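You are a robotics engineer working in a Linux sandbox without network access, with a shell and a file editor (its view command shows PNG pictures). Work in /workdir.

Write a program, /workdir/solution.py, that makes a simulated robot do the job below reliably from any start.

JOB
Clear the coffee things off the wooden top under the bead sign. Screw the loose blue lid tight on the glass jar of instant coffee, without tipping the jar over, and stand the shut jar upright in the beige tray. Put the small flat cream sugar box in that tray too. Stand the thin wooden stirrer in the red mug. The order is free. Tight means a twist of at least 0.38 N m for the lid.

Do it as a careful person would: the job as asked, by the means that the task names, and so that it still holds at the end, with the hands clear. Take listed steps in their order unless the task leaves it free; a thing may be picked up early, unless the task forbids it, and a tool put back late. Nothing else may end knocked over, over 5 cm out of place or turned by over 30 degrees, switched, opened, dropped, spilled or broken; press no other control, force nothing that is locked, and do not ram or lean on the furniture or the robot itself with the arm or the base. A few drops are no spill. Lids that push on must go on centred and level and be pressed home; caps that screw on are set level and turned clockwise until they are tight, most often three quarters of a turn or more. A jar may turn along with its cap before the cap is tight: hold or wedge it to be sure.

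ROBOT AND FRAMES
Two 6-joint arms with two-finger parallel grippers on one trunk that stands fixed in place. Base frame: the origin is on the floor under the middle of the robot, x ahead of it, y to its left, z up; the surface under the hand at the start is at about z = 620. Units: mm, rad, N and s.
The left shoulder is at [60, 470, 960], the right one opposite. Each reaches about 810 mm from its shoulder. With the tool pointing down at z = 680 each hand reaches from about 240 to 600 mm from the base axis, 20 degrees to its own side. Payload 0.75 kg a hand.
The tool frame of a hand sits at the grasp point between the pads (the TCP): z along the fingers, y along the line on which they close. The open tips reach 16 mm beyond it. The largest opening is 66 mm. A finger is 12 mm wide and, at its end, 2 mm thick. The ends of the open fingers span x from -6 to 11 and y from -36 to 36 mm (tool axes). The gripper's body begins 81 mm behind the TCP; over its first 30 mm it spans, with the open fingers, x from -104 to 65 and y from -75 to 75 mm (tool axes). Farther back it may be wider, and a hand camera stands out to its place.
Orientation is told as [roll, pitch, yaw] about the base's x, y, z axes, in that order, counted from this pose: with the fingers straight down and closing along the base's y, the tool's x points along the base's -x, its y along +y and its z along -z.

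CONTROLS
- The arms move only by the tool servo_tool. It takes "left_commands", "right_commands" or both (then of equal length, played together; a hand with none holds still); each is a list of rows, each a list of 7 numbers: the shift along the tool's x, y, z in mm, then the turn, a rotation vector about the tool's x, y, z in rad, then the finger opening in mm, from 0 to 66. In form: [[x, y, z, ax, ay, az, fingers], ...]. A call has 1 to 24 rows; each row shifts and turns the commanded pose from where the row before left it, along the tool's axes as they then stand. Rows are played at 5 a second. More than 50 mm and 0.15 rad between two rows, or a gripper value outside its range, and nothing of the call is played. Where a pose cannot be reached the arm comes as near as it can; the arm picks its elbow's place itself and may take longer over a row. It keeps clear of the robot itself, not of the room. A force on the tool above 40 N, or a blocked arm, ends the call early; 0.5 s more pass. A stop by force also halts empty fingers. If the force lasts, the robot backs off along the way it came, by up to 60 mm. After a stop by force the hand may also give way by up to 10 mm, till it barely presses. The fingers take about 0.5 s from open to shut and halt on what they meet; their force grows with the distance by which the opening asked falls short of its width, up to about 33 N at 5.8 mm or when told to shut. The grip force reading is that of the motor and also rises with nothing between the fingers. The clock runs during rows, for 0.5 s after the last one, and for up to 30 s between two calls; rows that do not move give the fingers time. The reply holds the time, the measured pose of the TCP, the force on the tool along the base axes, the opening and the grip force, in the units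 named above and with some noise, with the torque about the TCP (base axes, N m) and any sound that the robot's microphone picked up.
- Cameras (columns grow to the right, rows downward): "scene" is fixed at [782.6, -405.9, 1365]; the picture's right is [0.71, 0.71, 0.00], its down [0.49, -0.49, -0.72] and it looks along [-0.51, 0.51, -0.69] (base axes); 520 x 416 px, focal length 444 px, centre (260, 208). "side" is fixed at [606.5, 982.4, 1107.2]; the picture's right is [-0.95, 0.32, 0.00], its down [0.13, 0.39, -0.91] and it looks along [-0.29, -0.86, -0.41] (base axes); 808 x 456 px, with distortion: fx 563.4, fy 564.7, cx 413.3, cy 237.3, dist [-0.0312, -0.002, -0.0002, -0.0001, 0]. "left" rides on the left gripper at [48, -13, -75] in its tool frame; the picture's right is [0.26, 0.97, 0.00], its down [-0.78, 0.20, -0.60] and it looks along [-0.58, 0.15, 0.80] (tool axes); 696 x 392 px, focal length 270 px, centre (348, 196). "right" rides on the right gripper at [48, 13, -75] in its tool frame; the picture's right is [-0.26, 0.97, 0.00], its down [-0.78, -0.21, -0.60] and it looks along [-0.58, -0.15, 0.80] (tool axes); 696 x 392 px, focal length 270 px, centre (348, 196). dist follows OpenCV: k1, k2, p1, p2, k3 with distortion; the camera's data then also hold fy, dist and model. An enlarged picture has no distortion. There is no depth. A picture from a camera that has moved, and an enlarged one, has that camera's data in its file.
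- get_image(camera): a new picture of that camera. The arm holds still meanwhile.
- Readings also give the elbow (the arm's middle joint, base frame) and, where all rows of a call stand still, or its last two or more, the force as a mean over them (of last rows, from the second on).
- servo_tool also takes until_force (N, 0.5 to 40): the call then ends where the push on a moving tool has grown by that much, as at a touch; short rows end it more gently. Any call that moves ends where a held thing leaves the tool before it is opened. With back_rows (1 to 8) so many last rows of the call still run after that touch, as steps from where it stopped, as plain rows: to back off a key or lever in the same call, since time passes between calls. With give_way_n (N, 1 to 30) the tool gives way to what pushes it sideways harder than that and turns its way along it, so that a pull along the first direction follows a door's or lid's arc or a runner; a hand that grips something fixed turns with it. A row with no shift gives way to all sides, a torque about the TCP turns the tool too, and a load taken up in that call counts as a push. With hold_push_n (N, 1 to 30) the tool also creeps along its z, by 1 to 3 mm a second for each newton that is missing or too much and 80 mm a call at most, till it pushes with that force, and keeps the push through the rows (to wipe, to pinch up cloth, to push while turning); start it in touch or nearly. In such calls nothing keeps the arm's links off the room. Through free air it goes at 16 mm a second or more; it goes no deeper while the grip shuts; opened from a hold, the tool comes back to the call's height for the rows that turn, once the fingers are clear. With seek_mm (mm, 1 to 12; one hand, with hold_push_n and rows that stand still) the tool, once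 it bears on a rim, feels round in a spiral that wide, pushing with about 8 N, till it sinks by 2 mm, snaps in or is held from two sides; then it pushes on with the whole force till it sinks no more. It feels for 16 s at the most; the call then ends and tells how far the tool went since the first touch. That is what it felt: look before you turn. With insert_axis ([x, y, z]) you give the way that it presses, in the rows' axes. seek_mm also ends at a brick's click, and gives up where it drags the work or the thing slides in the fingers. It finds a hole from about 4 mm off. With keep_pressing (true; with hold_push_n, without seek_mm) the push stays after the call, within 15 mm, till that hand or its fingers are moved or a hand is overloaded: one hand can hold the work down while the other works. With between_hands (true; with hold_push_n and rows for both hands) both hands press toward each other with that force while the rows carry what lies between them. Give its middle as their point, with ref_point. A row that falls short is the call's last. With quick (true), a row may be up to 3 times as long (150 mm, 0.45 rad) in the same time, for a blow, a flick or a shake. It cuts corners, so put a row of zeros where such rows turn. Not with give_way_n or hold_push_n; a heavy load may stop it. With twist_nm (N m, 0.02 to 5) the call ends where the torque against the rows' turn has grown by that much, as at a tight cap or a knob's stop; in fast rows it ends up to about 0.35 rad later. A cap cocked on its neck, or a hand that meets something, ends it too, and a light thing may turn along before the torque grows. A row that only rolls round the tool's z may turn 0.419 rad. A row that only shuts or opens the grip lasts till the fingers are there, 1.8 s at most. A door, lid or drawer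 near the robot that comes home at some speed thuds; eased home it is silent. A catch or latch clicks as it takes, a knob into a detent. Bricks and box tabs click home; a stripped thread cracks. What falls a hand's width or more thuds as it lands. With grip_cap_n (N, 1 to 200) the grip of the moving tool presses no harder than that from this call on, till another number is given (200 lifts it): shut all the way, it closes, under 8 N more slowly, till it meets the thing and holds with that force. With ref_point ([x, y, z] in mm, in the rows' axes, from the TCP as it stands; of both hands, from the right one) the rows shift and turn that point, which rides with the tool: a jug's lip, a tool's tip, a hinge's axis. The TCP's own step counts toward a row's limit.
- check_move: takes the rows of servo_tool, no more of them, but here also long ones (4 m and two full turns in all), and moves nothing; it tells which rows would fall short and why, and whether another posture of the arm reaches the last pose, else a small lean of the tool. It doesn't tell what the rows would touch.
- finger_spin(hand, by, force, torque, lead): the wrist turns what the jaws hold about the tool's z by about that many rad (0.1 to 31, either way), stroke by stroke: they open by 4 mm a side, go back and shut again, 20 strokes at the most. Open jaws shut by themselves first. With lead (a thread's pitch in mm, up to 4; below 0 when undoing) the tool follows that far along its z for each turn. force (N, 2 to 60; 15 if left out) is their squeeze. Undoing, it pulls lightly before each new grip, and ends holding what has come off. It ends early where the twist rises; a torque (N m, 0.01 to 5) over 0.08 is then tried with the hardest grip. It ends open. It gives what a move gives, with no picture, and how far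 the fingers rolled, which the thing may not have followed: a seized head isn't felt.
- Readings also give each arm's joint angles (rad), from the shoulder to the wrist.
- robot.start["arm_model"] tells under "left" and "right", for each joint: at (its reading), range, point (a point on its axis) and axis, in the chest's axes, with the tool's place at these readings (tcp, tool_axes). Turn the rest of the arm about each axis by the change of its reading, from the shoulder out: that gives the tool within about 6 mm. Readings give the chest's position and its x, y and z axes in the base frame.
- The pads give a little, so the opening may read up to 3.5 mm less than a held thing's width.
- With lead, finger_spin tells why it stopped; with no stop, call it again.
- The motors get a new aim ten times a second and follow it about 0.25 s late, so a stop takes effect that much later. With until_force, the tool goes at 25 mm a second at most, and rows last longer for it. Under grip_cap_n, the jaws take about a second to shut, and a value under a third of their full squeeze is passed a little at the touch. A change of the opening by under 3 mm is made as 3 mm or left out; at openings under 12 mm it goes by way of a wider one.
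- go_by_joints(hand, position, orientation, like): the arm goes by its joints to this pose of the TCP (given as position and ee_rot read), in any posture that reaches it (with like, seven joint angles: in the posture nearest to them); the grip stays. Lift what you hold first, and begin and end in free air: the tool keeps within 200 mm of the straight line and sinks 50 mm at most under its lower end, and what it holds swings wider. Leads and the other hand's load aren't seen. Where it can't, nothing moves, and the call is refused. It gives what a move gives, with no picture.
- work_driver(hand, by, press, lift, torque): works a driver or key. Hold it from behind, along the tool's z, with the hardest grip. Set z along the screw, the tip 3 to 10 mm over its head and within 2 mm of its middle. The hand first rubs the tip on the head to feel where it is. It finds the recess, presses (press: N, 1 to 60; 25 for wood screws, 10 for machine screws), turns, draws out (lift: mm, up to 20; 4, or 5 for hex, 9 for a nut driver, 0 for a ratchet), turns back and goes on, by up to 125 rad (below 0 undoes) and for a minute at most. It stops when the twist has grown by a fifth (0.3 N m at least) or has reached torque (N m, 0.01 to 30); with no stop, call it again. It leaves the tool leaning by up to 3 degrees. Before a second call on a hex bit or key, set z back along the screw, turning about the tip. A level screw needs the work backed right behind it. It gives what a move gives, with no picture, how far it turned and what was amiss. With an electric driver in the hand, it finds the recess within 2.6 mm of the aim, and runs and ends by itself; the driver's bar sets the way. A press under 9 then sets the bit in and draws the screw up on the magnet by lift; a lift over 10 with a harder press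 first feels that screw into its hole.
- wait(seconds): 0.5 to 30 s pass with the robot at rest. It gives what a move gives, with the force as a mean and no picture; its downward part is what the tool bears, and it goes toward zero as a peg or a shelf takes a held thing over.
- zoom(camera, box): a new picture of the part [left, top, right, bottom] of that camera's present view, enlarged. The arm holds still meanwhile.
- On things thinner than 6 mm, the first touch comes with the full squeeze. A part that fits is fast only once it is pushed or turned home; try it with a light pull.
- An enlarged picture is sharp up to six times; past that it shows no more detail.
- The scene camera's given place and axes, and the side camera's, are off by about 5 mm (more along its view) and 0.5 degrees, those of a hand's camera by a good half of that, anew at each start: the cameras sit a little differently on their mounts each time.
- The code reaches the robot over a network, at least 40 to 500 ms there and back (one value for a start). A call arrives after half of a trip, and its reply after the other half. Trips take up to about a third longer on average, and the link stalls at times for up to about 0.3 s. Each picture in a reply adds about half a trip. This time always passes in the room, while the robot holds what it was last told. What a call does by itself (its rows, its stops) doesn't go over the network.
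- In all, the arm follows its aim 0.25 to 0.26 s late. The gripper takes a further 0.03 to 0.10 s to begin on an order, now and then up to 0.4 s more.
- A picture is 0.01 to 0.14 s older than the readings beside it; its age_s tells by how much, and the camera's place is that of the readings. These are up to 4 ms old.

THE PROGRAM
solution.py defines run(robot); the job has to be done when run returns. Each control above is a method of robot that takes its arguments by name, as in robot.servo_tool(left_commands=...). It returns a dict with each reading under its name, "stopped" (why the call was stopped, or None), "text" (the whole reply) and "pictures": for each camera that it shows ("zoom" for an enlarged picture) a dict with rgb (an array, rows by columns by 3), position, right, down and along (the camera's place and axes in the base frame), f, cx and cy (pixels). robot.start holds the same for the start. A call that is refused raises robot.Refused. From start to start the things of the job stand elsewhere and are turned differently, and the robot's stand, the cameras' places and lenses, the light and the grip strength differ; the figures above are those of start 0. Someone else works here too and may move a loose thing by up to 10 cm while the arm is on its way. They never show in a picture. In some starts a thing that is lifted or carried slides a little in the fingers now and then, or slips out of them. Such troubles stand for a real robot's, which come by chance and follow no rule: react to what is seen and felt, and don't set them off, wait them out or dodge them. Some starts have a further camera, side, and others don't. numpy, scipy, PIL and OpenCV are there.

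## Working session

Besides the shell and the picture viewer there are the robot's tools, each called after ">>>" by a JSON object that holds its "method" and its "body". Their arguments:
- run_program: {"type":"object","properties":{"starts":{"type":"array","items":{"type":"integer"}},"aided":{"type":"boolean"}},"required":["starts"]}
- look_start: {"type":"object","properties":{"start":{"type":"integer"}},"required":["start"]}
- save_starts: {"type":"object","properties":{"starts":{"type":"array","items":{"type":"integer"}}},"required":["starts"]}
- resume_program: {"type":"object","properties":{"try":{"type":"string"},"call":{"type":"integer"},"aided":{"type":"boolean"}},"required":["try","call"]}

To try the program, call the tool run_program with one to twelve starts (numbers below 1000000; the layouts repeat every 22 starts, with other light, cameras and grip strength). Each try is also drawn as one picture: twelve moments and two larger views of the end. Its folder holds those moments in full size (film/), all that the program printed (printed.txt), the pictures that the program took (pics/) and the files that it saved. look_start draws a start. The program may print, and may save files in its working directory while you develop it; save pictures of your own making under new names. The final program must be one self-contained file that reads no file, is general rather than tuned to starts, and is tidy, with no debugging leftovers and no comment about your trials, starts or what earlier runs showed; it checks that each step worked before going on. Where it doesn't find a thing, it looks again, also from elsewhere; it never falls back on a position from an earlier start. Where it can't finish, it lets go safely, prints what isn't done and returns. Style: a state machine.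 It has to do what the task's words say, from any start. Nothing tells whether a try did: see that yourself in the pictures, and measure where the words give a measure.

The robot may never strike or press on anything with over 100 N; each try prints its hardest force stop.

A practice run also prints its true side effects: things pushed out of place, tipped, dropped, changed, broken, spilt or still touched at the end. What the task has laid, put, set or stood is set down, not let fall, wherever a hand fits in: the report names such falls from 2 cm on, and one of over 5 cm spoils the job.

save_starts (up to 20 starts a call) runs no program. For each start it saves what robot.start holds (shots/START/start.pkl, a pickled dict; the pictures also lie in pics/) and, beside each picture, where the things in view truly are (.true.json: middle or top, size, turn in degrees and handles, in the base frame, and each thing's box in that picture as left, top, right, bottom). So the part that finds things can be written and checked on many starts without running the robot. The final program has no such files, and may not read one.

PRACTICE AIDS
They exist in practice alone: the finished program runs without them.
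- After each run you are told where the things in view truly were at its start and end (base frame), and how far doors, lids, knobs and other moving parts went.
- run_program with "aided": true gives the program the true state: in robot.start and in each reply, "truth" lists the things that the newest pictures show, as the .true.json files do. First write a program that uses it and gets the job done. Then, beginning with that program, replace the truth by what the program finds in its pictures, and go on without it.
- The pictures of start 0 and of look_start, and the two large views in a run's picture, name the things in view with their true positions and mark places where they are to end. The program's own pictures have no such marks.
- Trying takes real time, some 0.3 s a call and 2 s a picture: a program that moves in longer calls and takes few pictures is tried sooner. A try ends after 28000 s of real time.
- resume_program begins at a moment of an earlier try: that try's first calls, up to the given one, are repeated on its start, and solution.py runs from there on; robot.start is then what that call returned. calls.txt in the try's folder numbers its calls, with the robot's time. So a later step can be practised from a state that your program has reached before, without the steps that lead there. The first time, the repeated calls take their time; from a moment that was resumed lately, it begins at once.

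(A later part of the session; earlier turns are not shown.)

```bash
cd /workdir; cat src/10_base.py src/20_camera.py
```

```text
"""Clears the coffee things off the wooden top.

The robot first photographs the top with both hand cameras, calibrates its arms on these pictures and finds the
things.  A state machine then screws the lid on the jar (the left hand turns, the right one wedges the jar), stands
the jar in the tray, lays the sugar box beside it and stands the stirrer in the mug.  Units: mm, rad, N.
"""
import contextlib
import itertools
from collections import Counter
from dataclasses import dataclass, replace
from functools import cached_property

import cv2
import numpy as np
from scipy.spatial.transform import Rotation

TABLE = 620.0                       # height of the wooden top
UP = np.array([0.0, 0.0, 1.0])
OPEN = 66.0                         # widest finger opening
TIP = 16.0                          # the fingertips reach this far beyond the TCP
PAD = 10.0                          # and the middle of the pads this far


class Setback(Exception):
    """A step did not go as planned; the state machine looks again and decides anew."""


# ---------------------------------------------------------------------------------------------------- geometry

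def rot_x(a):
    c, s = np.cos(a), np.sin(a)
    return np.array([[1, 0, 0], [0, c, -s], [0, s, c]])


def rot_y(a):
    c, s = np.cos(a), np.sin(a)
    return np.array([[c, 0, s], [0, 1, 0], [-s, 0, c]])


def rot_z(a):
    c, s = np.cos(a), np.sin(a)
    return np.array([[c, -s, 0], [s, c, 0], [0, 0, 1]])


def from_rotvec(vector):
    return Rotation.from_rotvec(vector).as_matrix()


def to_rotvec(matrix):
    return Rotation.from_matrix(matrix).as_rotvec()


def wrap(angle):
    return (angle + np.pi) % (2 * np.pi) - np.pi


def unit(vectors):
    return vectors / np.linalg.norm(vectors, axis=-1, keepdims=True)


def heading(angle):
    return np.array([np.cos(angle), np.sin(angle), 0.0])


def at_height(point, z):
    return np.array([point[0], point[1], z], float)


def apart(a, b):
    """Distance between two points as seen from above."""
    return float(np.hypot(a[0] - b[0], a[1] - b[1]))


DOWN = np.diag([-1.0, 1.0, -1.0])   # tool axes with the fingers straight down


def tool_axes(roll, pitch, yaw):
    return rot_z(yaw) @ rot_y(pitch) @ rot_x(roll) @ DOWN


# -------------------------------------------------------------------------------------------------------- arms

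class Chain:
    """Kinematics of one arm, from its joint readings q.  A pose is (position, axes) of the TCP.

    The error holds the six joints' offsets from their readings, the shoulder's shift and the tilt of its stand.
    """
    UPPER, CRANK, FORE, HAND = np.hypot(60, 300), np.arctan2(60, 300), 300.0, 199.7
    FLANGE = np.array([[0.0, 0, 1], [0, 1, 0], [-1, 0, 0]])
    LOWEST = np.array([-2.9, -1.7, 0.1, -2.85, -1.7, -2.9])       # joint ranges with room for friction
    HIGHEST = np.array([2.9, 1.215, 3.0, 2.85, 2.05, 2.9])
    REACH = 563.0                                                 # of the wrist, from the shoulder

    def __init__(self, side, error=np.zeros(11)):
        self.sign = 1 if side == "right" else -1
        self.offset = error[:6]
        self.shoulder = np.array([60.0, -470.0 * self.sign, 960.0]) + error[6:9]
        self.stand = from_rotvec([*error[9:], 0])

    def links(self, q):
        """The pose at q, and a point on the axis and the axis of each joint."""
        q = q + self.offset
        waist = self.stand @ rot_z(self.sign * q[0])
        upper = waist @ rot_y(q[1])
        fore = upper @ rot_y(q[2] - np.pi / 2)
        bent = fore @ rot_x(self.sign * q[3])
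        hand = bent @ rot_y(q[4]) @ rot_x(self.sign * q[5])
        elbow = self.shoulder + upper @ [60, 0, 300]
        wrist = elbow + fore[:, 0] * self.FORE
        points = np.array([self.shoulder, self.shoulder, elbow, wrist, wrist, wrist])
        axes = np.array([self.sign * waist[:, 2], upper[:, 1], fore[:, 1], self.sign * fore[:, 0], bent[:, 1],
                         self.sign * hand[:, 0]])
        return (wrist + hand[:, 0] * self.HAND, hand @ self.FLANGE), points, axes

    def forward(self, q):
        return self.links(q)[0]

    def inverse(self, pose, near=np.zeros(6)):
        """The joint readings for a pose, with the forearm's roll as close as can be to that in near."""
        position, axes = self.stand.T @ (pose[0] - self.shoulder), self.stand.T @ pose[1]
        wrist = position - self.HAND * axes[:, 2]
        azimuth, out = np.arctan2(wrist[1], wrist[0]), np.hypot(wrist[0], wrist[1])
        cos = min(1.0, (wrist @ wrist - self.UPPER ** 2 - self.FORE ** 2) / (2 * self.UPPER * self.FORE))
        bend = np.arccos(cos)
        rise = np.arctan2(out, wrist[2]) - np.arctan2(self.FORE * np.sin(bend), self.UPPER + self.FORE * cos)
        m = (rot_z(azimuth) @ rot_y(rise + bend - np.pi / 2)).T @ axes @ self.FLANGE.T
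        roll = self.sign * np.arctan2(m[1, 0], -m[2, 0])
        if abs(wrap(roll + np.pi) - near[3]) < abs(roll - near[3]):
            roll = wrap(roll + np.pi)
        m = rot_x(self.sign * roll).T @ m
        return np.array([self.sign * azimuth, rise - self.CRANK, bend + self.CRANK, roll,
                         np.arctan2(-m[2, 0], m[0, 0]), self.sign * np.arctan2(-m[1, 2], m[1, 1])]) - self.offset

    def stretch(self, pose):
        return np.linalg.norm(pose[0] - self.HAND * pose[1][:, 2] - self.shoulder)

    def allows(self, pose, q, spare):
        """Whether the arm reaches a pose with so many mm to spare, its joints in range and its wrist bent."""
        in_range = np.minimum(q - self.LOWEST, self.HIGHEST - q).min() > spare / 500
        return self.stretch(pose) + spare <= self.REACH and in_range and abs(q[4]) > 0.15

    def strain(self, stance):
        """How unwelcome a stance is: the hand should lean little, but a stretched arm moves badly."""
        return abs(stance[3]) + max(0.0, self.stretch(self.pose_of(stance)) - 500) / 60

    def azimuth(self, point):
        return np.arctan2(point[1] - self.shoulder[1], point[0] - self.shoulder[0])

    def pose_of(self, stance):
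        """The pose for a stance [x, y, z, lean, swing], in which the fingers close along a level line.

        x, y and z give the middle of the pads; lean tips the fingers forward from straight down, and swing turns
        that forward direction away from the line that leads out from the shoulder.
        """
        axes = rot_z(self.azimuth(stance) + stance[4]) @ rot_y(-stance[3]) @ DOWN
        return stance[:3] - PAD * axes[:, 2], axes

    def forward_of(self, stance):
        return heading(self.azimuth(stance) + stance[4])


def between(stances, step):
    """Stances along the straight legs through the given ones, so many mm apart."""
    yield stances[0]
    for start, end in itertools.pairwise(stances):
        count = int(max(np.linalg.norm((end - start)[:3]) / step, np.linalg.norm((end - start)[3:]) / 0.13)) + 1
        yield from np.linspace(start, end, count + 1)[1:]


def raised(stance, height):
    return stance + [0, 0, height, 0, 0]


def shifted(stance, shift):
    return stance + [*shift, 0, 0]


class Link:
    """The robot with its newest readings and both arms."""

    def __init__(self, robot):
        self.robot, self.reply = robot, robot.start
        self.left, self.right = Arm(self, "left"), Arm(self, "right")
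        self.arms = (self.left, self.right)

    def call(self, tool, **arguments):
        """Runs a tool that gives readings and tells why it was stopped, if it was."""
        try:
            self.reply = getattr(self.robot, tool)(**arguments)
        except self.robot.Refused as refusal:
            raise Setback(f"{tool} was refused: {refusal}") from refusal
        if self.reply["stopped"]:
            for arm in self.arms:
                arm.command, arm.lead, arm.load = arm.read_pose(), np.zeros(6), 0.0
        return self.reply["stopped"]


class Arm:
    """One arm, driven to true poses in spite of its faulty readings, soft joints and friction."""
    STIFFNESS = np.array([43, 265, 227, 10.4, 37, 10.4])          # N m / rad

    def __init__(self, link, side):
        self.link, self.side = link, side
        self.stated = Chain(side)           # the arm as its servo and its readings take it to be
        self.chain = Chain(side)            # the arm as it is
        self.command = self.read_pose()     # the pose that the servo aims at, in its own terms
        self.lead = np.zeros(6)             # how far that aim runs ahead of the joints to overcome friction
        self.bias = np.zeros((2, 6))        # learnt part of the joints' lag, when rising and when falling
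        self.load = 0.0                     # downward force to exert; below zero, a weight to bear
        self.opening = OPEN
        self.eye = Eye(self, link.robot.start["pictures"][side])

    def reading(self, name):
        return np.array(self.link.reply[f"{self.side}_{name}"], float)

    def read_pose(self):
        return self.reading("position"), tool_axes(*self.reading("ee_rot"))

    def joints(self, pose=None):
        """Joint readings, sharpened by the pose reading where the wrist is not stretched."""
        coarse = np.delete(self.reading("joint angles"), 2)
        fine = self.stated.inverse(pose or self.read_pose(), coarse)
        return fine if abs(coarse[4]) > 0.2 else coarse

    def pose(self):
        return self.chain.forward(self.joints())

    def stance(self):
        position, axes = self.pose()
        pads, forward = position + PAD * axes[:, 2], np.cross(axes[:, 1], UP)
        swing = wrap(np.arctan2(forward[1], forward[0]) - self.chain.azimuth(pads))
        return np.array([*pads, np.arctan2(axes[:, 2] @ forward, -axes[2, 2]), swing])

    def width(self):
        return float(self.reading("grip_width"))

    def lag(self, q):
        """By how much the joints come to rest beyond their aim, after rising and after falling."""
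        points = self.chain.links(q)[1]
        out = apart(points[3], points[0]) - 330
        return self.bias + [[-0.0025, 0.002 + 2e-5 * out, -0.003, -0.002, -0.004, -0.003],
                            [0.0025, 0.033 + 5e-5 * out, 0.011, 0.002, 0.005, 0.003]]

    def aim(self, q):
        """The pose to command so that the joints rest at q and the tool exerts its load."""
        (position, _), points, axes = self.chain.links(q)
        torques = np.cross(axes, position - points) @ UP * -self.load / 1000
        return self.stated.forward(q + self.lead + torques / self.STIFFNESS)

    def play(self, aims, rest=0, **options):
        """Commands these poses one after the other, then rests for so many rows; tells why it was stopped."""
        rows = []
        for position, axes in aims:
            shift, turn = position - self.command[0], to_rotvec(self.command[1].T @ axes)
            count = int(max(np.linalg.norm(shift) / 49, np.linalg.norm(turn) / 0.148)) + 1
            for i in range(count):
                frame = self.command[1] @ from_rotvec(turn * i / count)
                rows.append([*(frame.T @ shift / count).tolist(), *(turn / count).tolist(), self.opening])
            self.command = position, axes
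        rows += [[0, 0, 0, 0, 0, 0, self.opening]] * rest
        for first in range(0, len(rows), 24):
            stopped = self.link.call("servo_tool", **{f"{self.side}_commands": rows[first:first + 24]}, **options)
            if stopped:
                return stopped
        return None

    def follow(self, poses, rest=0, free=True):
        """Goes through true poses.  In free air it also learns from where the joints end."""
        passed, aims, trend = self.joints(), [], np.zeros(6)
        for pose in poses:
            q = self.chain.inverse(pose, passed)
            moves = np.abs(q - passed) > 0.0007
            trend = np.where(moves, np.sign(q - passed), trend)
            rising, falling = self.lag(q)
            self.lead = np.where(moves, np.where(trend > 0, -rising, -falling), self.lead)
            passed = np.where(moves, q, passed)
            aims.append(self.aim(q))
        stopped = self.play(aims, rest)
        if stopped:
            raise Setback(f"the {self.side} arm was stopped: {stopped}")
        if free:
            miss = np.clip(self.joints() - q, -0.006, 0.006)
            self.bias = np.clip(self.bias + 0.5 * miss * [trend > 0, trend < 0], -0.008, 0.008)

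    def line(self, pose, step=35.0, **options):
        """Goes straight to a pose, by so many mm a row."""
        position, axes = self.pose()
        shift, turn = pose[0] - position, to_rotvec(axes.T @ pose[1])
        count = int(max(np.linalg.norm(shift) / step, np.linalg.norm(turn) / 0.11)) + 1
        self.follow([(position + shift * t, axes @ from_rotvec(turn * t)) for t in np.arange(1, count + 1) / count],
                    **options)

    def move(self, *stances, step=35.0, **options):
        """Goes through stances, by so many mm a row."""
        path = list(between([self.stance(), *stances], step))[1:]
        self.follow([self.chain.pose_of(stance) for stance in path], **options)

    def settle(self, pose, tolerance=1.0, tries=5):
        """Corrects the last millimetres till the TCP rests at the pose."""
        for _ in range(tries):
            if np.abs(self.pose()[0] - pose[0]).max() < tolerance:
                break
            self.follow([pose], rest=1)

    def press(self, poses, load, **options):
        """Goes through true poses while bearing on something with a load; tells why it was stopped."""
        q, aims = self.joints(), []
        for pose, self.load in zip(poses, np.broadcast_to(load, len(poses))):
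            q = self.chain.inverse(pose, q)
            aims.append(self.aim(q))
        return self.play(aims, **options)

    def jump(self, pose):
        """Goes by the joints to a pose, through free air, in stages that keep the tool from dipping."""
        start, end = self.joints(), self.chain.inverse(pose)
        lowest = min(self.pose()[0][2], pose[0][2])
        for q in np.linspace(start, end, int(np.abs(end - start)[:5].max() / 0.8) + 2)[1:]:
            passing = self.chain.forward(q)[0]
            q[1] -= max(lowest - passing[2], 0) / apart(passing, self.chain.shoulder)
            position, axes = self.stated.forward(q)
            try:
                stopped = self.link.call("go_by_joints", hand=self.side, position=position.tolist(),
                                         orientation=Rotation.from_matrix(axes @ DOWN).as_euler("xyz").tolist(),
                                         like=np.insert(q, 2, 0).tolist())
            except Setback:
                self.follow([self.chain.forward(step) for step in np.linspace(self.joints(), q, 13)[1:]], rest=1)
                continue
            if stopped:
                raise Setback(f"the {self.side} arm was stopped: {stopped}")
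            self.command, self.lead = (position, axes), q - self.joints()

    def go(self, stance):
        self.jump(self.chain.pose_of(stance))

    def grip(self, opening, force=200):
        """Moves the fingers, which press no harder than force, and gives their width."""
        self.opening = float(opening)
        self.play([], rest=3, grip_cap_n=force)
        return self.width()

    def shoot(self):
        return Shot(self.eye, self.link.robot.get_image(camera=self.side)["pictures"][self.side])

# ----------------------------------------------------------------------------------------------------- cameras

def camera_axes(picture):
    u, _, v = np.linalg.svd(np.array([picture["right"], picture["down"], picture["along"]]).T)
    return u @ v


class Eye:
    """A hand camera: its stated mount on the tool, the mount's error, and how it renders the scene."""

    def __init__(self, arm, picture):
        self.arm = arm
        self.place = np.array([48.0, 13.0 * arm.chain.sign, -75.0])
        self.axes = arm.read_pose()[1].T @ camera_axes(picture)
        self.error = np.zeros(6)            # shift and turn of the true mount, in the tool's axes
        self.clear = None                   # pixels that the open fingers do not cover
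        self.wood = None                    # colour of the wooden top

    def pose(self, q, chain, error):
        position, axes = chain.forward(q)
        return position + axes @ (self.place + error[:3]), axes @ from_rotvec(error[3:]) @ self.axes


class Shot:
    """A picture of a hand camera with the joint readings at which it was taken."""

    def __init__(self, eye, picture):
        self.eye, self.rgb, self.focal = eye, picture["rgb"], picture["f"]
        self.centre = np.array([picture["cx"], picture["cy"]]) - 0.5
        axes = camera_axes(picture) @ eye.axes.T
        self.joints = eye.arm.joints((picture["position"] - axes @ eye.place, axes))

    def camera(self):
        return self.eye.pose(self.joints, self.eye.arm.chain, self.eye.error)

    def rays(self, pixels):
        """Directions of pixels in the camera's axes."""
        return unit(np.c_[(pixels - self.centre) / self.focal, np.ones(len(pixels))])

    def project(self, points):
        position, axes = self.camera()
        local = (points - position) @ axes
        return self.centre + self.focal * local[..., :2] / np.maximum(local[..., 2:], 1e-3)

    def sample(self, image, pixels):
        """An image's values at a table of pixels, and which of these pixels are in sight."""
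        pixels = pixels.clip(-1e4, 1e4).astype(np.float32)
        return (cv2.remap(image, pixels, None, cv2.INTER_LINEAR),
                cv2.remap(self.eye.clear, pixels, None, cv2.INTER_NEAREST) > 0)

    @cached_property
    def tints(self):
        """How much lighter, redder and yellower than the wood each pixel is, as logarithms."""
        ratio = (cv2.GaussianBlur(self.rgb.astype(np.float32), (0, 0), 0.9) + 4) / (self.eye.wood + 4)
        red, green, blue = np.log(ratio, dtype=np.float32).transpose(2, 0, 1)
        return (red + green + blue) / 3, red - green, green - blue


def learn_look(eye, shots):
    """Learns which pixels the fingers, dark in nearly all shots, leave clear, and the colour of the wood."""
    light = np.percentile([cv2.GaussianBlur(shot.rgb.max(2), (0, 0), 1.5) for shot in shots], 70, axis=0)
    bright = cv2.threshold(light.astype(np.uint8), 0, 1, cv2.THRESH_OTSU)[1]
    eye.clear = cv2.erode(bright, np.ones((9, 9), np.uint8))
    x, y = np.mgrid[300:680:4, -300:200:4]
    samples = [shot.sample(shot.rgb, shot.project(np.dstack([x, y, np.full(x.shape, TABLE)]))) for shot in shots]
    eye.wood = np.median(np.vstack([colours[seen] for colours, seen in samples]), axis=0)


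class Calibration:
    """Finds the errors of both arms and of their cameras' mounts from features that the shots share.

    Matching rays have to meet, and most meet on the wooden top or on the floor.
    """
    SPREAD = np.tile([0.02, 0.008, 0.008, 0.04, 0.04, 0.04, 3, 3, 3, 0.007, 0.007, 3, 3, 3, 0.005, 0.005, 0.005], 2)

    def __init__(self, arms, shots):
        self.arms, self.shots = arms, shots
        self.features = [self.detect(shot) for shot in shots]
        self.unknowns = np.zeros(len(self.SPREAD))
        self.pairs = None                   # for each match: its two shots, its two rays and its likely height

    @staticmethod
    def detect(shot):
        """Rays and looks of the strongest features on the wood and of those elsewhere, under their likely heights."""
        sift = cv2.SIFT_create(contrastThreshold=0.003, enable_precise_upscale=True)
        points, looks = sift.detectAndCompute(cv2.cvtColor(shot.rgb, cv2.COLOR_RGB2GRAY), shot.eye.clear)
        pixels, looks = np.array([point.pt for point in points]), np.sqrt(looks / looks.sum(1, keepdims=True))
        wood = is_wood(*(cv2.GaussianBlur(tint, (0, 0), 1.8) for tint in shot.tints)) > 0.3
        wood = cv2.erode(wood.astype(np.uint8), np.ones((9, 9), np.uint8))
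        order = np.argsort([-point.response for point in points])
        on_wood = wood[pixels[order, 1].astype(int), pixels[order, 0].astype(int)] > 0
        groups = {TABLE: order[on_wood][:1000], 0.0: order[~on_wood][:1000]}
        return {level: (shot.rays(pixels[group]), looks[group]) for level, group in groups.items() if len(group) > 1}

    def models(self, unknowns):
        return {arm: (Chain(arm.side, part[:11]), part[11:]) for arm, part in zip(self.arms, np.split(unknowns, 2))}

    def cameras(self, unknowns):
        models = self.models(unknowns)
        poses = [shot.eye.pose(shot.joints, *models[shot.eye.arm]) for shot in self.shots]
        return np.array([pose[0] for pose in poses]), np.array([pose[1] for pose in poses])

    def match(self, gate, ratio):
        """Pairs of features that look alike and whose rays pass within the angle gate of each other."""
        places, axes = self.cameras(self.unknowns)
        pairs = []
        for (i, j), level in itertools.product(itertools.combinations(range(len(self.shots)), 2), (TABLE, 0.0)):
            if level not in self.features[i] or level not in self.features[j]:
                continue
            (rays_i, looks_i), (rays_j, looks_j) = self.features[i][level], self.features[j][level]
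            a, b, base = rays_i @ axes[i].T, rays_j @ axes[j].T, unit(places[j] - places[i])
            likeness = looks_i @ looks_j.T
            likeness *= np.abs(unit(np.cross(base, a)).astype(np.float32) @ b.T.astype(np.float32)) < gate
            likeness *= (a @ base)[:, None] > b @ base - gate
            own, best = np.arange(len(a)), likeness.argmax(1)
            first, mutual = likeness[own, best], likeness.argmax(0)[best] == own
            likeness[own, best] = 0
            good = mutual & (first > 0.9) & (1 - first < ratio ** 2 * (1 - likeness.max(1)))
            pairs.append(np.c_[np.tile([i, j], (good.sum(), 1)), rays_i[good], rays_j[best[good]],
                               np.full(good.sum(), level)])
        self.pairs = np.vstack(pairs)

    def misses(self, unknowns):
        """For each pair, in pixels: how far its rays miss each other, and how far they miss its likely height."""
        places, axes = self.cameras(unknowns)
        (i, j), level = self.pairs[:, :2].astype(int).T, self.pairs[:, 8]
        a = np.einsum("nij,nj->ni", axes[i], self.pairs[:, 2:5])
        b = np.einsum("nij,nj->ni", axes[j], self.pairs[:, 5:8])
        across_a, across_b = np.cross(places[j] - places[i], a), np.cross(places[j] - places[i], b)
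        gap = (across_a * b).sum(1) / np.sqrt((across_a ** 2 + across_b ** 2).sum(1))
        spot = sum(places[k] + ray * ((level - places[k, 2]) / np.minimum(ray[:, 2], -0.05))[:, None]
                   for k, ray in ((i, a), (j, b))) / 2
        parallax = np.arccos((unit(spot - places[i]) * unit(spot - places[j])).sum(1).clip(-1, 1))
        depth = (parallax - np.arccos((a * b).sum(1).clip(-1, 1))) / np.sqrt(2)
        return np.array([gap, depth]) * self.shots[0].focal

    def improve(self, scale, with_levels):
        """One robust Gauss-Newton step, in which misses beyond scale count less and less."""
        misses = self.misses(self.unknowns)
        weights = np.cumprod(1 / (1 + (misses / scale) ** 2), axis=0) * [[1], [with_levels]] / max(0.5, scale / 2)
        slopes = np.array([((self.misses(self.unknowns + nudge) - misses) * weights).ravel() / 1e-3
                           for nudge in np.diag(self.SPREAD * 1e-3)])
        pull = slopes @ (misses * weights).ravel() + self.unknowns / self.SPREAD
        self.unknowns = self.unknowns - self.SPREAD * np.linalg.solve(slopes @ slopes.T + np.eye(len(pull)), pull)
        return (np.abs(misses[0]) < 0.7).mean()

    def apply(self):
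        """Calibrates the arms and gives the share of the pairs that bear the result out."""
        self.match(0.25, 0.75)
        for scale in (20, 15, 10, 7, 5, 4, 3, 2, 2, 1.5, 1, 1):
            self.improve(scale, False)
        self.match(0.012, 0.8)
        for scale in (4, 3, 2, 1.5, 1, 1, 0.7, 0.7, 0.5, 0.5, 0.5, 0.5):
            share = self.improve(scale, True)
        for arm, model in self.models(self.unknowns).items():
            arm.chain, arm.eye.error = model
        return share


# Views for the survey, as x, y outward, z, roll, pitch and yaw of the right hand; the left hand's are mirrored.
VIEWS = [(340, 260, 980, 0, 0.25, 0), (300, 170, 1000, 0.15, 0.2, 0.45), (450, 200, 960, 0, 0.1, -0.1),
         (400, 170, 910, -0.2, 0.35, -0.7), (330, 340, 900, 0.25, 0.1, -0.5), (470, 330, 1010, 0.35, 0.3, 0.5),
         (360, 250, 900, -0.15, -0.15, 1.1), (300, 330, 1000, 0.1, -0.2, 0.3)]


def view_pose(arm, view):
    x, y, z, roll, pitch, yaw = view
    sign = arm.chain.sign
    return np.array([x, 40.0 - sign * y, z]), tool_axes(sign * roll, pitch, sign * yaw)
```

```bash
cd /workdir; cat src/30_things.py
```

```text
# ------------------------------------------------------------------------------------------------------ things

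def ramp(value, zero, one):
    return np.clip((value - zero) / (one - zero), 0, 1)


# Each of these rates pixels from 0 to 1 by their tints against the wood.

def is_wood(light, red, yellow):
    return ramp(np.hypot(red, yellow), 0.09, 0.04) * ramp(yellow - red, 0.09, 0.05) * ramp(light, -0.6, -0.4)


def is_blue(light, red, yellow):
    return ramp(yellow, -0.15, -0.4) * ramp(light - (red + 2 * yellow) / 3, -0.9, -0.55)


def is_red(light, red, yellow):
    return ramp(red, 0.05, 0.35)


def is_mug(light, red, yellow):
    grey = ramp(red, -0.04, -0.09) * ramp(yellow, -0.03, -0.08) * ramp(yellow, -0.35, -0.25) * ramp(light, -0.8, -0.5)
    return np.maximum(is_red(light, red, yellow), 0.6 * grey)


def is_jar(light, red, yellow):
    """Dark coffee or blue label."""
    return np.maximum(ramp(light, -0.2, -0.55) * ramp(red, 0.25, 0.1), is_blue(light, red, yellow))


def is_cream(light, red, yellow):
    return ramp(red, -0.03, -0.09) * ramp(yellow, -0.01, -0.05) * ramp(yellow, -0.25, -0.15) * ramp(light, -0.2, 0.0)


def is_beige(light, red, yellow):
    return ramp(yellow - red, 0.04, 0.09) * ramp(light, -0.8, -0.5)


def is_straw(light, red, yellow):
    """Yellower than what lies around it."""
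    streak = (128 + 500 * np.minimum(1.5 * yellow, yellow - red)).clip(0, 255).astype(np.uint8)
    return ramp(streak.astype(np.float32) - cv2.medianBlur(streak, 71), 10, 35) * ramp(light, -0.4, -0.2)


def greyness(light, red, yellow):
    """An open scale, on which the rim of the glass stands out against both wood and coffee."""
    return -light - 4 * red - 1.5 * yellow


@dataclass(frozen=True)
class Look:
    """How a thing shows in a picture."""
    body: object                        # rates the pixels that may belong to it
    edge: object                        # rates the pixels along its outline
    depth: float                        # that outline reaches so far down from its top
    inset: float = 0.0                  # and lies so far inside its footprint
    line: float = 0.0                   # width of the outline where it is a line, as that of glass is


@dataclass(frozen=True)
class Grip:
    """How a thing is held: the pads' height above its foot, the range of widths that they read, and so on."""
    height: float
    widths: tuple
    force: float = 200.0
    weight: float = 0.0
    opening: float = OPEN


@dataclass(frozen=True)
class Thing:
    """A prism over a rectangle with rounded corners: half its straight sides, and the corners' radius."""
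    name: str
    half: tuple
    radius: float
    height: float
    look: Look = None
    grip: Grip = None
    x: float = 0.0
    y: float = 0.0
    foot: float = TABLE
    yaw: float = 0.0
    tilt: float = 0.0                   # by how much it has fallen over, in the direction of yaw

    @property
    def base(self):
        return np.array([self.x, self.y, self.foot])

    @property
    def top(self):
        return self.base + self.height * self.axes[:, 2]

    @property
    def axes(self):
        return rot_z(self.yaw) @ rot_y(self.tilt)

    @property
    def is_round(self):
        return not any(self.half) and not self.tilt

    @property
    def size(self):
        """Radius of the circle round its footprint."""
        return np.hypot(*self.half) + self.radius

    def at(self, point, **changes):
        return replace(self, x=float(point[0]), y=float(point[1]), **changes)

    def moved(self, by):
        """The thing after a shift and a turn about the upright, given as four numbers."""
        return self.at(self.base + by[:3], foot=self.foot + by[2], yaw=self.yaw + by[3])

    def outside(self, points):
        """How far points lie outside its footprint; below zero inside."""
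        beyond = np.abs((points[..., :2] - self.base[:2]) @ rot_z(self.yaw)[:2, :2]) - self.half
        return np.linalg.norm(np.maximum(beyond, 0), axis=-1) + np.minimum(beyond.max(-1), 0) - self.radius

    def beside(self, points):
        """How far points lie beside it.  Of the tray, only the wall counts."""
        out = self.outside(points)
        return np.maximum(out, -out - TRAY_WALL if self.name == TRAY.name else 0)

    def ring(self, level, inset=0.0):
        """Points round its corners, so far above its foot."""
        angles = (np.arange(48) + 0.5) * np.pi / 24
        normals = np.c_[np.cos(angles), np.sin(angles)]
        flat = np.sign(normals) * self.half + normals * (self.radius - inset)
        return np.c_[flat, np.full(48, level)] @ self.axes.T + self.base


LID = Thing("lid", (0, 0), 32.5, 26.0, Look(is_blue, is_blue, 26, 1.0), Grip(14.5, (61, 65.3)))
JAR = Thing("jar", (0, 0), 40.0, 163.0, Look(is_jar, greyness, 0, 11.8, 2.0), Grip(152, (55, 64), weight=4.5))
SHUT_JAR = Thing("jar", (0, 0), 40.0, 167.0, Look(is_jar, is_blue, 24, 8.5), Grip(156, (61, 65.3), weight=4.5))
FALLEN_JAR = replace(LID, name="jar", tilt=np.pi / 2, grip=Grip(0, (61, 65.3), force=14, weight=4.5))     # by its lid
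FALLEN_BODY = Thing("jar's body", (44, 0), 40.0, 70.0, Look(is_jar, is_jar, 60, 5.0))
MUG = Thing("mug", (0, 0), 39.0, 95.0, Look(is_mug, is_red, 95))
HANDLE = Thing("handle", (14, 0), 7.0, 85.0)
BOX = Thing("sugar box", (29, 19), 1.0, 12.0, Look(is_cream, is_cream, 0, 0.8), Grip(9.5, (34, 63), force=7))
STIRRER = Thing("stirrer", (64, 4), 1.0, 4.0, Look(is_straw, is_straw, 4), Grip(6.5, (1.5, 12), force=15, opening=36))
TRAY = Thing("tray", (126, 96), 4.0, 40.0, Look(is_beige, is_beige, 40))
TRAY_WALL, TRAY_FLOOR, MUG_FLOOR = 8.0, TABLE + 4, TABLE + 6

CELL = 3.0
SHIFTS = np.eye(4)[:3]              # the ways of a thing that moves without turning
GRID = np.mgrid[150:790:CELL, -560:700:CELL].transpose(1, 2, 0)


def plan_view(shots, rate, level):
    """The mean rating that the shots give each cell of the grid at that height; near shots count more."""
    total, count = np.zeros(GRID.shape[:2], np.float32), np.full(GRID.shape[:2], 1e-6, np.float32)
    points = np.dstack([GRID, np.full(GRID.shape[:2], level)])
    for shot in shots:
        rating, seen = shot.sample(rate(*shot.tints), shot.project(points))
        weight = seen * np.minimum(1, 400 / np.linalg.norm(points - shot.camera()[0], axis=-1)) ** 3
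        total += rating * weight
        count += weight
    return total / count


def average(view, mask):
    """The mean of a plan view over a mask, for each place of the mask."""
    return cv2.filter2D(view, -1, (mask / mask.sum()).astype(np.float32), borderType=cv2.BORDER_CONSTANT).clip(0)


def find_top(shots):
    """The cells of the grid that lie on the wooden top, in front of the drawers."""
    wood = cv2.erode((plan_view(shots, is_wood, TABLE) > 0.35).astype(np.uint8), np.ones((5, 5), np.uint8))
    _, parts, sizes, _ = cv2.connectedComponentsWithStats(wood)
    biggest = (parts == 1 + sizes[1:, cv2.CC_STAT_AREA].argmax()).astype(np.uint8)
    corners = cv2.boxPoints(cv2.minAreaRect(cv2.findNonZero(biggest)))
    return (cv2.fillConvexPoly(biggest, corners.round().astype(np.int32), 1) > 0) & (GRID[..., 0] < 750)


def spot(thing, shots, free, tray=None):
    """The likeliest of the free cells for a thing and its score: filled with its colour, with bare ground round it."""
    def ground_view(is_ground):
        return plan_view(shots, lambda *tints: (0.25 + 0.75 * is_ground(*tints)) * (1 - thing.look.body(*tints)), TABLE)

    levels = np.linspace(0, min(thing.height, 110), 3) if thing.height > 20 else [thing.height / 2]
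    bodies = [plan_view(shots, thing.look.body, TABLE + level) for level in levels]
    ground = ground_view(is_wood)
    if tray:
        ground = np.where(tray.outside(GRID) < 0, ground_view(is_beige), ground)
    reach = (thing.size + 24) // CELL * CELL
    cells = np.mgrid[-reach:reach + 1:CELL, -reach:reach + 1:CELL].transpose(1, 2, 0)
    best = 0.0, thing
    for yaw in [0.0] if thing.is_round else np.arange(0, np.pi, np.pi / 40):
        outside = thing.at((0, 0), yaw=yaw).outside(cells)
        around = (outside > 4) & (outside < 20)
        one_side = cells @ heading(yaw + np.pi / 2)[:2] > 0
        sides = [around & one_side, around & ~one_side] if thing.height < 20 else [around]
        bare = np.min([average(ground, side) for side in sides], axis=0)
        filled = np.min([average(body * free, outside < 0) for body in bodies], axis=0)
        score = filled * bare ** (0.5 if thing.size < 60 else 0.15)
        cell = np.unravel_index(score.argmax(), score.shape)
        if score[cell] > best[0]:
            foot = TRAY_FLOOR if tray and tray.outside(GRID[cell]) < 0 else TABLE
            best = float(score[cell]), thing.at(GRID[cell], yaw=yaw, foot=foot)
    return best


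def outline(thing, shot):
    """Points of a thing on its outline in a shot, and the outline's outward normals there."""
    corners = np.vstack([thing.ring(thing.height - down, thing.look.inset) for down in (0, thing.look.depth)])
    hull = corners[cv2.convexHull(shot.project(corners).astype(np.float32), returnPoints=False)[:, 0]]
    hull = np.vstack([hull, hull[:1]])
    sides = np.diff(shot.project(hull), axis=0)
    run = np.r_[0, np.linalg.norm(sides, axis=1).cumsum()]
    marks = (np.arange(120) + 0.5) / 120 * run[-1]
    normals = unit(sides[np.searchsorted(run, marks) - 1] @ [[0, -1], [1, 0]])
    return np.array([np.interp(marks, run, coordinate) for coordinate in hull.T]).T, normals


def refine(thing, shots, span=8.0, ways=None):
    """Moves a thing till its outline lies on the edges in the shots; tells what share of it does.

    The ways are the shifts and turns that it may make, each of about 1 mm; if not given, those on the table.
    """
    if ways is None:
        ways = SHIFTS[:2] if thing.is_round else np.vstack([SHIFTS[:2], [0, 0, 0, 1 / thing.size]])
    images = [thing.look.edge(*shot.tints) for shot in shots]
    reach = 10 if len(ways) < 3 else 6
    step = span / reach
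    while step > 0.1:
        trials = np.array(list(itertools.product(np.arange(-reach, reach + 1) * step, repeat=len(ways)))) @ ways
        contrasts, in_sight = [], []
        for shot, image in zip(shots, images):
            points, normals = outline(thing, shot)
            moves = trials[:, None, :3] + trials[:, None, 3:] * np.cross(UP, points - thing.base)
            pixels = shot.project(points + moves)
            scale = shot.focal / np.linalg.norm(thing.top - shot.camera()[0])
            across = normals * max(1.5, max(step, thing.look.line) * scale)
            (inner, on, outer), seen = zip(*(shot.sample(image, pixels + side * across) for side in (-1, 0, 1)))
            contrasts.append((on - np.maximum(inner, outer)).clip(-0.1, 0.4) if thing.look.line else inner - outer)
            in_sight.append(np.all(seen, axis=0))
        contrast, in_sight = np.hstack(contrasts), np.hstack(in_sight)
        best = (contrast * in_sight).sum(1).argmax()
        thing, step, reach = thing.moved(trials[best]), step / 3, 3
    return float((contrast[best, in_sight[best]] > 0.12).sum() / max(in_sight[best].sum(), 60)), thing


def in_space(thing, shot):
    """Ways for refine in which a thing also nears or leaves the camera."""
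    sight = thing.top - shot.camera()[0]
    return np.c_[[[1, 0, 0], [0, 1, 0], sight / abs(sight[2])], np.zeros(3)]


def shares(rate, shots, points):
    """For each shot that shows most of the points, their mean rating."""
    samples = (shot.sample(rate(*shot.tints), shot.project(points)[None]) for shot in shots)
    return [float(rating[seen].mean()) for rating, seen in samples if seen.mean() > 0.5]


def core(thing, levels, inset):
    """Points that fill a thing at these heights above its foot, up to so far from its side."""
    cells = thing.base + np.mgrid[-160:161:4, -160:161:4, 0:1].reshape(3, -1).T
    return np.vstack([cells[thing.outside(cells) < -inset] + UP * level for level in levels])


def has_gone(thing, shots):
    """Whether bare wood shows where a thing stood."""
    points = core(thing, np.array([0.2, 0.8]) * min(thing.height, 95), 9)
    return max(shares(is_wood, shots, points), default=0) > 0.25


def locate(thing, shots, free, tray=None):
    """The thing where the shots show it, on the wood or in the tray, or None.  Its cells are no longer free."""
    score, thing = spot(thing, shots, free, tray)
    span = max(8.0, 0.6 * thing.height, thing.size / 4)
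    quality, thing = (1.0, thing) if thing.look.line else refine(thing, shots, span)
    print(f"   {thing.name} {thing.foot:.0f} score {score:.2f} quality {quality:.2f} {thing.base.round(1)}")  # DEV
    if score < 0.25 or quality < 0.5:
        return None
    free &= thing.beside(GRID) > 6
    return thing


def find_handle(mug, shots):
    """The handle, where the shots show the most red beside the mug."""
    yaws = np.arange(36) * np.pi / 18
    offsets = list(itertools.product((56, 64, 72), range(20, 80, 6)))
    points = np.array([[mug.base + out * heading(yaw) + UP * level for out, level in offsets] for yaw in yaws])
    redness = np.zeros(len(yaws))
    for shot in shots:
        red = is_red(*shot.tints)
        cv2.fillConvexPoly(red, shot.project(outline(replace(mug, radius=43), shot)[0]).round().astype(np.int32), 0)
        rating, seen = shot.sample(red, shot.project(points))
        redness += (rating * seen).mean(1)
    return HANDLE.at(mug.base + 57 * heading(yaws[redness.argmax()]), yaw=yaws[redness.argmax()])


def find_lid_on(jar, shots):
    """The lid if it lies or sits on the jar, else None."""
    quality, lid = refine(LID.at(jar.base, foot=jar.top[2] - 11), shots, 16, SHIFTS)
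    print(f"   lid on jar quality {quality:.2f} {lid.base.round(1)}")  # DEV
    return lid if quality > 0.45 else None


def find_fallen(shots, free, tray):
    """The shut jar if it lies on its side, as its lid and its body."""
    body = refine(spot(FALLEN_BODY, shots, free, tray)[1], shots, 15)[1]
    ends = (FALLEN_JAR.at(body.base + 58 * heading(yaw), foot=TABLE + 52, yaw=yaw)
            for yaw in (body.yaw, body.yaw + np.pi))
    _, lid = max((refine(end, shots, 33, SHIFTS) for end in ends), key=lambda fit: fit[0])
    quality, lid = refine(lid, shots)
    print(f"   fallen quality {quality:.2f} {lid.base.round(1)} {np.degrees(lid.yaw):.0f} body {body.base.round(1)}")  # DEV
    free &= body.beside(GRID) > 6
    return (lid, body) if quality > 0.45 else (None, None)


def by_its_rim(jar, shots):
    """The open jar, placed more exactly by its rim if that shows."""
    quality, seen = refine(jar, shots, 12)
    return seen if quality > 0.13 else jar


def holds_stirrer(mug, shots):
    """Whether the stirrer shows as a yellow streak in the grey inside of the mug."""
    mouth = core(mug, [mug.height], 9)
    samples = [shot.sample(shot.tints[2], shot.project(mouth)[None]) for shot in shots]
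    streaks = [np.percentile(yellow[seen], 97) - np.median(yellow[seen])
               for yellow, seen in samples if seen.mean() > 0.7]
    print("   in mug", np.round(streaks, 2))  # DEV
    return np.median(streaks or [0]) > 0.075
```

```bash
cd /workdir; cat src/40_plans.py
```

```text
# ------------------------------------------------------------------------------------------------------- plans

HIGH = 880.0                        # above this height the hands are clear of all things
MARGINS = (24.0, 12.0, 10.0, 4.0)   # clearances to plan with, the safest first; the last two allow high lifts
LEANS = (0.0, 0.2, 0.35, 0.5, 0.6, 0.7, 0.85, 1.0)
LIFTS = ((18, 34, 58, 85), (120, 190, 260))
SWINGS = sorted(np.arange(-7, 8) * 0.38, key=abs)
FURNITURE = [Thing("robot's bench", (140, 700), 0.0, 212.0, x=38), Thing("drawers", (100, 900), 0.0, 275.0, x=875),
             Thing("coffee machine", (150, 150), 0.0, 285.0, x=710, y=-530)]
SPOTS = np.mgrid[305:530:15, -40:330:15].reshape(2, -1).T        # where things may be put down for a while

# Balls that cover the hand, as x, y, z and radius in the tool's axes; for a finger, y counts from its pad.
PALM = np.array([[0, y, -98, 18] for y in (-58, -30, 0, 30, 58)]
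                + [[50, -10, -85, 18], [50, 10, -85, 18], [28, 0, -108, 22], [-45, 0, -106, 25], [-82, 0, -108, 26],
                   [0, 0, -140, 42], [0, 0, -200, 40]], float)
FINGER = np.array([[0, 2, 11, 5], [0, 4, -4, 10], [0, 6, -28, 16], [0, 8, -58, 21]], float)


def way_in(chain, thing, stance):
    """The stances that lead to a grasp: from high up to two close views, and on to the thing.

    Round things nearly fill the open fingers, which therefore come down beside them and slide over them.
    """
    beside = shifted(stance, -22 * chain.forward_of(stance))
    view = shifted(beside, -85 * chain.pose_of(stance)[1][:, 2])
    gate = raised(view, max(0.0, HIGH - view[2]))
    if thing.is_round:
        return [gate, view, raised(beside, 32), beside, stance]
    return [gate, view, raised(stance, 25), raised(stance, 18), stance]


def way_to_wedge(chain, jar):
    """The stances in which the nearly level fingers come in astride the jar's neck, just above its shoulder."""
    stance = np.array([jar.x, jar.y, jar.foot, 1.35, 0.0])
    return [shifted(stance, UP * height - short * chain.forward_of(stance))
            for short, height in ((135, 250), (80, 200), (50, 141), (0, 141))]


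def middle_grasps(thing, leans=LEANS):
    return [np.array([thing.x, thing.y, thing.foot + thing.grip.height, lean, swing])
            for lean in leans for swing in SWINGS]


def box_grasps(chain, box, by_edge=False):
    """Stances for the box, the best first.  Far off it may be taken askew, by its near part or across its length."""
    ranked = set()
    turns = ((0, 0, 0), (0, 0.28, 0.4), (0, 0.52, 0.9), (1, 0, 1.2), (1, 0.12, 1.8), (0, 0.68, 2.0))
    for (across, askew, cost), sign, end, lean in itertools.product(turns, (1, -1), (0, np.pi), LEANS):
        facing = box.yaw + across * np.pi / 2 + end
        for short in (0, 11, box.half[across] - 2) if by_edge else (0, 11):
            pinch = box.base + UP * box.grip.height - short * heading(facing)
            swing = wrap(facing + sign * askew - chain.azimuth(pinch))
            ranked.add((cost + lean + (short / 18) ** 2, *pinch, lean, swing))
    return np.array(sorted(ranked))[:, 1:]


@dataclass
class Transfer:
    """A plan to take a thing in one stance, lift it, and leave it in another stance."""
    arm: Arm
    thing: Thing
    pick: np.ndarray
    lift: float
    place: np.ndarray
    target: Thing

    def legs(self):
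        """The ways on which the thing is carried.  From one to the next, high up, the arm goes by its joints."""
        level = self.pick[2] + self.lift
        up, down = [self.pick, raised(self.pick, self.lift)], [raised(self.place, level - self.place[2]), self.place]
        return [up, down] if level > HIGH else [up + down]


@dataclass
class Capping:
    """A plan to take the lid in this stance and screw it on the jar."""
    pick: np.ndarray


@dataclass
class Tightening:
    """A plan to take the lid on the jar in this stance, wedge the jar and turn the lid tight."""
    pick: np.ndarray


class Room:
    """The things that are in the way, and the moves that clear them by a margin."""

    def __init__(self, things, margin):
        self.things, self.margin = list(things), margin

    def without(self, *things):
        return Room([other for other in self.things if other.name not in {thing.name for thing in things}], self.margin)

    def changed(self, thing):
        return Room([*self.without(thing).things, thing], self.margin)

    def sideways(self, points):
        """For each thing: how far points lie beside it, and the height of its top."""
        return ((thing.beside(points), thing.top[2]) for thing in self.things + FURNITURE)

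    def has_space(self, thing):
        """Whether a thing can stand at its place, which is in the tray if its foot is."""
        in_tray = any(other.name == TRAY.name and other.outside(thing.base) < 0 for other in self.things)
        return (in_tray == (thing.foot == TRAY_FLOOR)
                and all(out > thing.size + self.margin for out, _ in self.without(thing).sideways(thing.base)))

    def admits(self, arm, stances, opening=OPEN):
        """Whether the arm can pass through these stances."""
        path, q = [], np.zeros(6)
        for stance in between(stances, 30):
            pose = arm.chain.pose_of(stance)
            q = arm.chain.inverse(pose, q)
            if not arm.chain.allows(pose, q, self.margin / 2):
                return False
            path.append((pose, q))
        fingers = FINGER + [0, opening / 2, 0, 0]
        hand = np.vstack([PALM, fingers, fingers * [1, -1, 1, 1]])
        balls = []
        for (position, axes), q in path:
            elbow, wrist = arm.chain.links(q)[1][2:4]
            balls.append(np.vstack([position + hand[:, :3] @ axes.T, wrist + np.outer([0.2, 0.45], elbow - wrist)]))
        balls, radii = np.array(balls), np.r_[hand[:, 3], 38, 38]
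        return all((np.hypot(out, np.maximum(balls[..., 2] - top, 0)) > radii + self.margin).all()
                   for out, top in self.sideways(balls))

    def can_grasp(self, arm, thing, stance):
        way = way_in(arm.chain, thing, stance)
        return all(self.without(thing).admits(arm, part, thing.grip.opening) for part in (way[-1:], way))

    def grasps(self, arm, thing, lean):
        """The stances with this lean in which the arm can take or leave a thing by its middle."""
        return (stance for stance in middle_grasps(thing, [lean]) if self.can_grasp(arm, thing, stance))

    def least_lift(self, thing, end):
        """By how much a thing has to be lifted to clear what lies on the straight way to end."""
        crossed = [top for out, top in self.without(thing).sideways(np.linspace(thing.base, end[:3], 60))
                   if out.min() < thing.size + max(self.margin, 10)]
        return max([thing.foot, *crossed]) - thing.foot + 12

    def can_do(self, plan):
        first, *others = plan.legs()
        return all(self.without(plan.thing).admits(plan.arm, leg, plan.thing.grip.opening)
                   for leg in [way_in(plan.arm.chain, plan.thing, plan.pick) + first, *others])

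    def transfer(self, arm, thing, stances, targets):
        """A plan that takes a thing in the first possible of the stances to the first possible target, or None.

        Low ways come first, so that what slips out does not fall far.
        """
        picks = {}
        for stance in stances:
            if len(picks.get(stance[3], ())) < 2 and self.can_grasp(arm, thing, stance):
                picks.setdefault(stance[3], []).append(stance)
        leans = sorted(picks, key=lambda lean: arm.chain.strain(picks[lean][0])) if thing.is_round else picks
        for lifts, lean, target in itertools.product(LIFTS if self.margin < MARGINS[1] else LIFTS[:1], leans, targets):
            enough = [lift for lift in lifts if lift >= self.least_lift(thing, target.base)]
            places = self.grasps(arm, target, lean) if enough else ()
            for lift, place, pick in itertools.product(enough, places, picks[lean]):
                plan = Transfer(arm, thing, pick, lift, place, target)
                if self.can_do(plan):
                    return plan
        return None

    def spots(self, thing, near):
        """The thing at each free spot of the table, the closest to near first."""
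        placed = (thing.at(point, foot=TABLE) for point in sorted(SPOTS, key=lambda point: apart(point, near)))
        return [other for other in placed if self.has_space(other)]

    def spots_in(self, tray, thing, side):
        """The thing at each free spot in the tray, beginning at the end that lies toward side."""
        best = tray.base + 58 * heading(tray.yaw) * np.sign(heading(tray.yaw) @ side)
        points = tray.base + np.mgrid[-84:85:14, -42:43:14, 0:1].reshape(3, -1).T @ rot_z(tray.yaw).T
        placed = (thing.at(point, foot=TRAY_FLOOR) for point in sorted(points, key=lambda point: apart(point, best)))
        return [other for other in placed if self.has_space(other)]


class Planner:
    """Chooses how to do each part of the job, from where the things are.  Each choice is None if there is no way."""
    BENCH = (365.0, 95.0)               # about here both hands can best work on the jar

    def __init__(self, link, things, margin):
        self.left, self.right = link.arms
        self.things, self.room = things, Room(things.values(), margin)

    def is_handy(self, thing):
        """Whether the upright left hand has room to work above a thing."""
        return apart(thing.base, self.left.chain.shoulder) < 545 - self.room.margin / 2

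    def box_to_tray(self):
        box = self.things[BOX.name]
        spots = self.room.spots_in(self.things[TRAY.name], box, heading(-np.pi / 3))
        return self.room.transfer(self.left, box, box_grasps(self.left.chain, box), spots)

    def box_relay(self):
        """Brings the box, if need be by its very edge, to where the left hand can take it with ease."""
        box = self.things[BOX.name]
        spots = [replace(spot, radius=box.radius) for spot in self.room.spots(replace(box, radius=16), self.BENCH)
                 if self.is_handy(spot) and apart(box.base, self.BENCH) > apart(spot.base, self.BENCH) + 25]
        plans = (self.room.transfer(arm, box, box_grasps(arm.chain, box, by_edge), spots)
                 for by_edge in (False, True) for arm in (self.left, self.right))
        return next(filter(None, plans), None)

    def suits_capping(self, jar, margin):
        """Whether the left hand can turn a lid on the jar at this place while the right one wedges it."""
        way = way_to_wedge(self.right.chain, jar)
        shoulder_angle = self.right.chain.inverse(self.right.chain.pose_of(way[-1]))[1]
        return (jar.foot == TABLE and apart(jar.base, self.left.chain.shoulder) < 540 - margin
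                and shoulder_angle < 1.11 - margin / 800
                and Room(self.room.things, margin).without(JAR, LID).admits(self.right, way))

    def lid_grasp(self, room=None, lid=None):
        """The stance in which the left hand takes the lid upright."""
        lid, room = lid or self.things[LID.name], room or self.room
        return next((room.without(JAR) if lid.foot > TRAY_FLOOR else room).grasps(self.left, lid, 0.0), None)

    def lid_relay(self, room=None):
        """Brings the lid to where the left hand can take it upright."""
        lid, room = self.things[LID.name], room or self.room
        spots = [spot for spot in room.spots(lid, lid.base) if self.is_handy(spot)
                 and apart(spot.base, lid.base) > 10 and self.lid_grasp(room, spot) is not None]
        plans = [room.transfer(arm, lid, middle_grasps(lid), spots) for arm in (self.left, self.right)]
        return min(filter(None, plans), key=lambda plan: plan.lift / 100 + plan.pick[3], default=None)

    def jar_shift(self):
        """Brings the jar to where it can be capped and does not block the lid."""
        jar = self.things[JAR.name]
        spots = [spot for spot in self.room.spots(jar, self.BENCH) if self.suits_capping(spot, self.room.margin)]
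        arms = sorted((self.left, self.right), key=lambda arm: apart(jar.base, arm.chain.shoulder))
        for spot in spots:
            plan = next(filter(None, (self.room.transfer(arm, jar, middle_grasps(jar), [spot]) for arm in arms)), None)
            room = self.room.changed(spot)
            if plan and (LID.name not in self.things or self.lid_grasp(room) is not None or self.lid_relay(room)):
                return plan
        return None

    def lid_to_jar(self):
        """The next step toward a tight lid."""
        jar = self.things[JAR.name]
        if not self.suits_capping(jar, self.room.margin / 2 - 3):
            return self.jar_shift()
        if LID.name not in self.things:
            swing = self.right.chain.azimuth(jar.base) - self.left.chain.azimuth(jar.base) - 0.65
            return Tightening(np.array([jar.x, jar.y, jar.foot + jar.grip.height, 0.0, swing]))
        pick = self.lid_grasp()
        return Capping(pick) if pick is not None else self.lid_relay() or self.jar_shift()

    def jar_to_tray(self):
        jar = self.things[JAR.name]
        spots = self.room.spots_in(self.things[TRAY.name], jar, heading(2 * np.pi / 3))
        return self.room.transfer(self.left, jar, middle_grasps(jar), spots)

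    def jar_upright(self):
        """Lifts the fallen jar by its lid, so that it swings upright between the pads, and stands it close by."""
        jar, body, room = self.things[JAR.name], self.things[FALLEN_BODY.name], self.room.without(FALLEN_BODY)
        spots = room.spots_in(self.things[TRAY.name], SHUT_JAR, UP) + room.spots(SHUT_JAR, body.base)
        spots.sort(key=lambda spot: apart(spot.base, body.base))
        pinch = (jar.base + jar.top) / 2
        for lean, arm, facing in itertools.product(LEANS[:6], (self.left, self.right), (jar.yaw + np.pi, jar.yaw)):
            pick = np.array([*pinch, lean, wrap(facing - arm.chain.azimuth(pinch))])
            if not room.without(TRAY).can_grasp(arm, jar, pick):
                continue
            for spot in spots[:20]:
                for place in room.grasps(arm, spot, lean):
                    plan = Transfer(arm, jar, pick, 840 - pinch[2], place, spot)
                    if room.without(TRAY).can_do(plan):
                        return plan
        return None

    def stirrer_to_mug(self):
        """Takes the stirrer by one end and tips the hand till the other end hangs into the mug."""
        stirrer, mug = self.things[STIRRER.name], self.things[MUG.name]
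        for tipping, arm, lean, end in itertools.product((1.45, 1.3, 1.15), (self.right, self.left),
                                                         (-0.35, -0.15, 0.0, 0.2), (0, np.pi)):
            pinch = stirrer.base + 52 * heading(stirrer.yaw + end) + UP * stirrer.grip.height
            pick = np.array([*pinch, lean, wrap(stirrer.yaw + end - arm.chain.azimuth(pinch))])
            for swing in SWINGS if self.room.can_grasp(arm, stirrer, pick) else ():
                place = np.array([mug.x, mug.y, MUG_FLOOR + 4 + 117 * np.sin(tipping), lean + tipping, swing])
                place = shifted(place, 72 * np.cos(tipping) * arm.chain.forward_of(place))
                plan = Transfer(arm, stirrer, pick, 300, place, stirrer.at(mug.base, foot=MUG_FLOOR))
                if self.room.can_do(plan):
                    return plan
        return None
```

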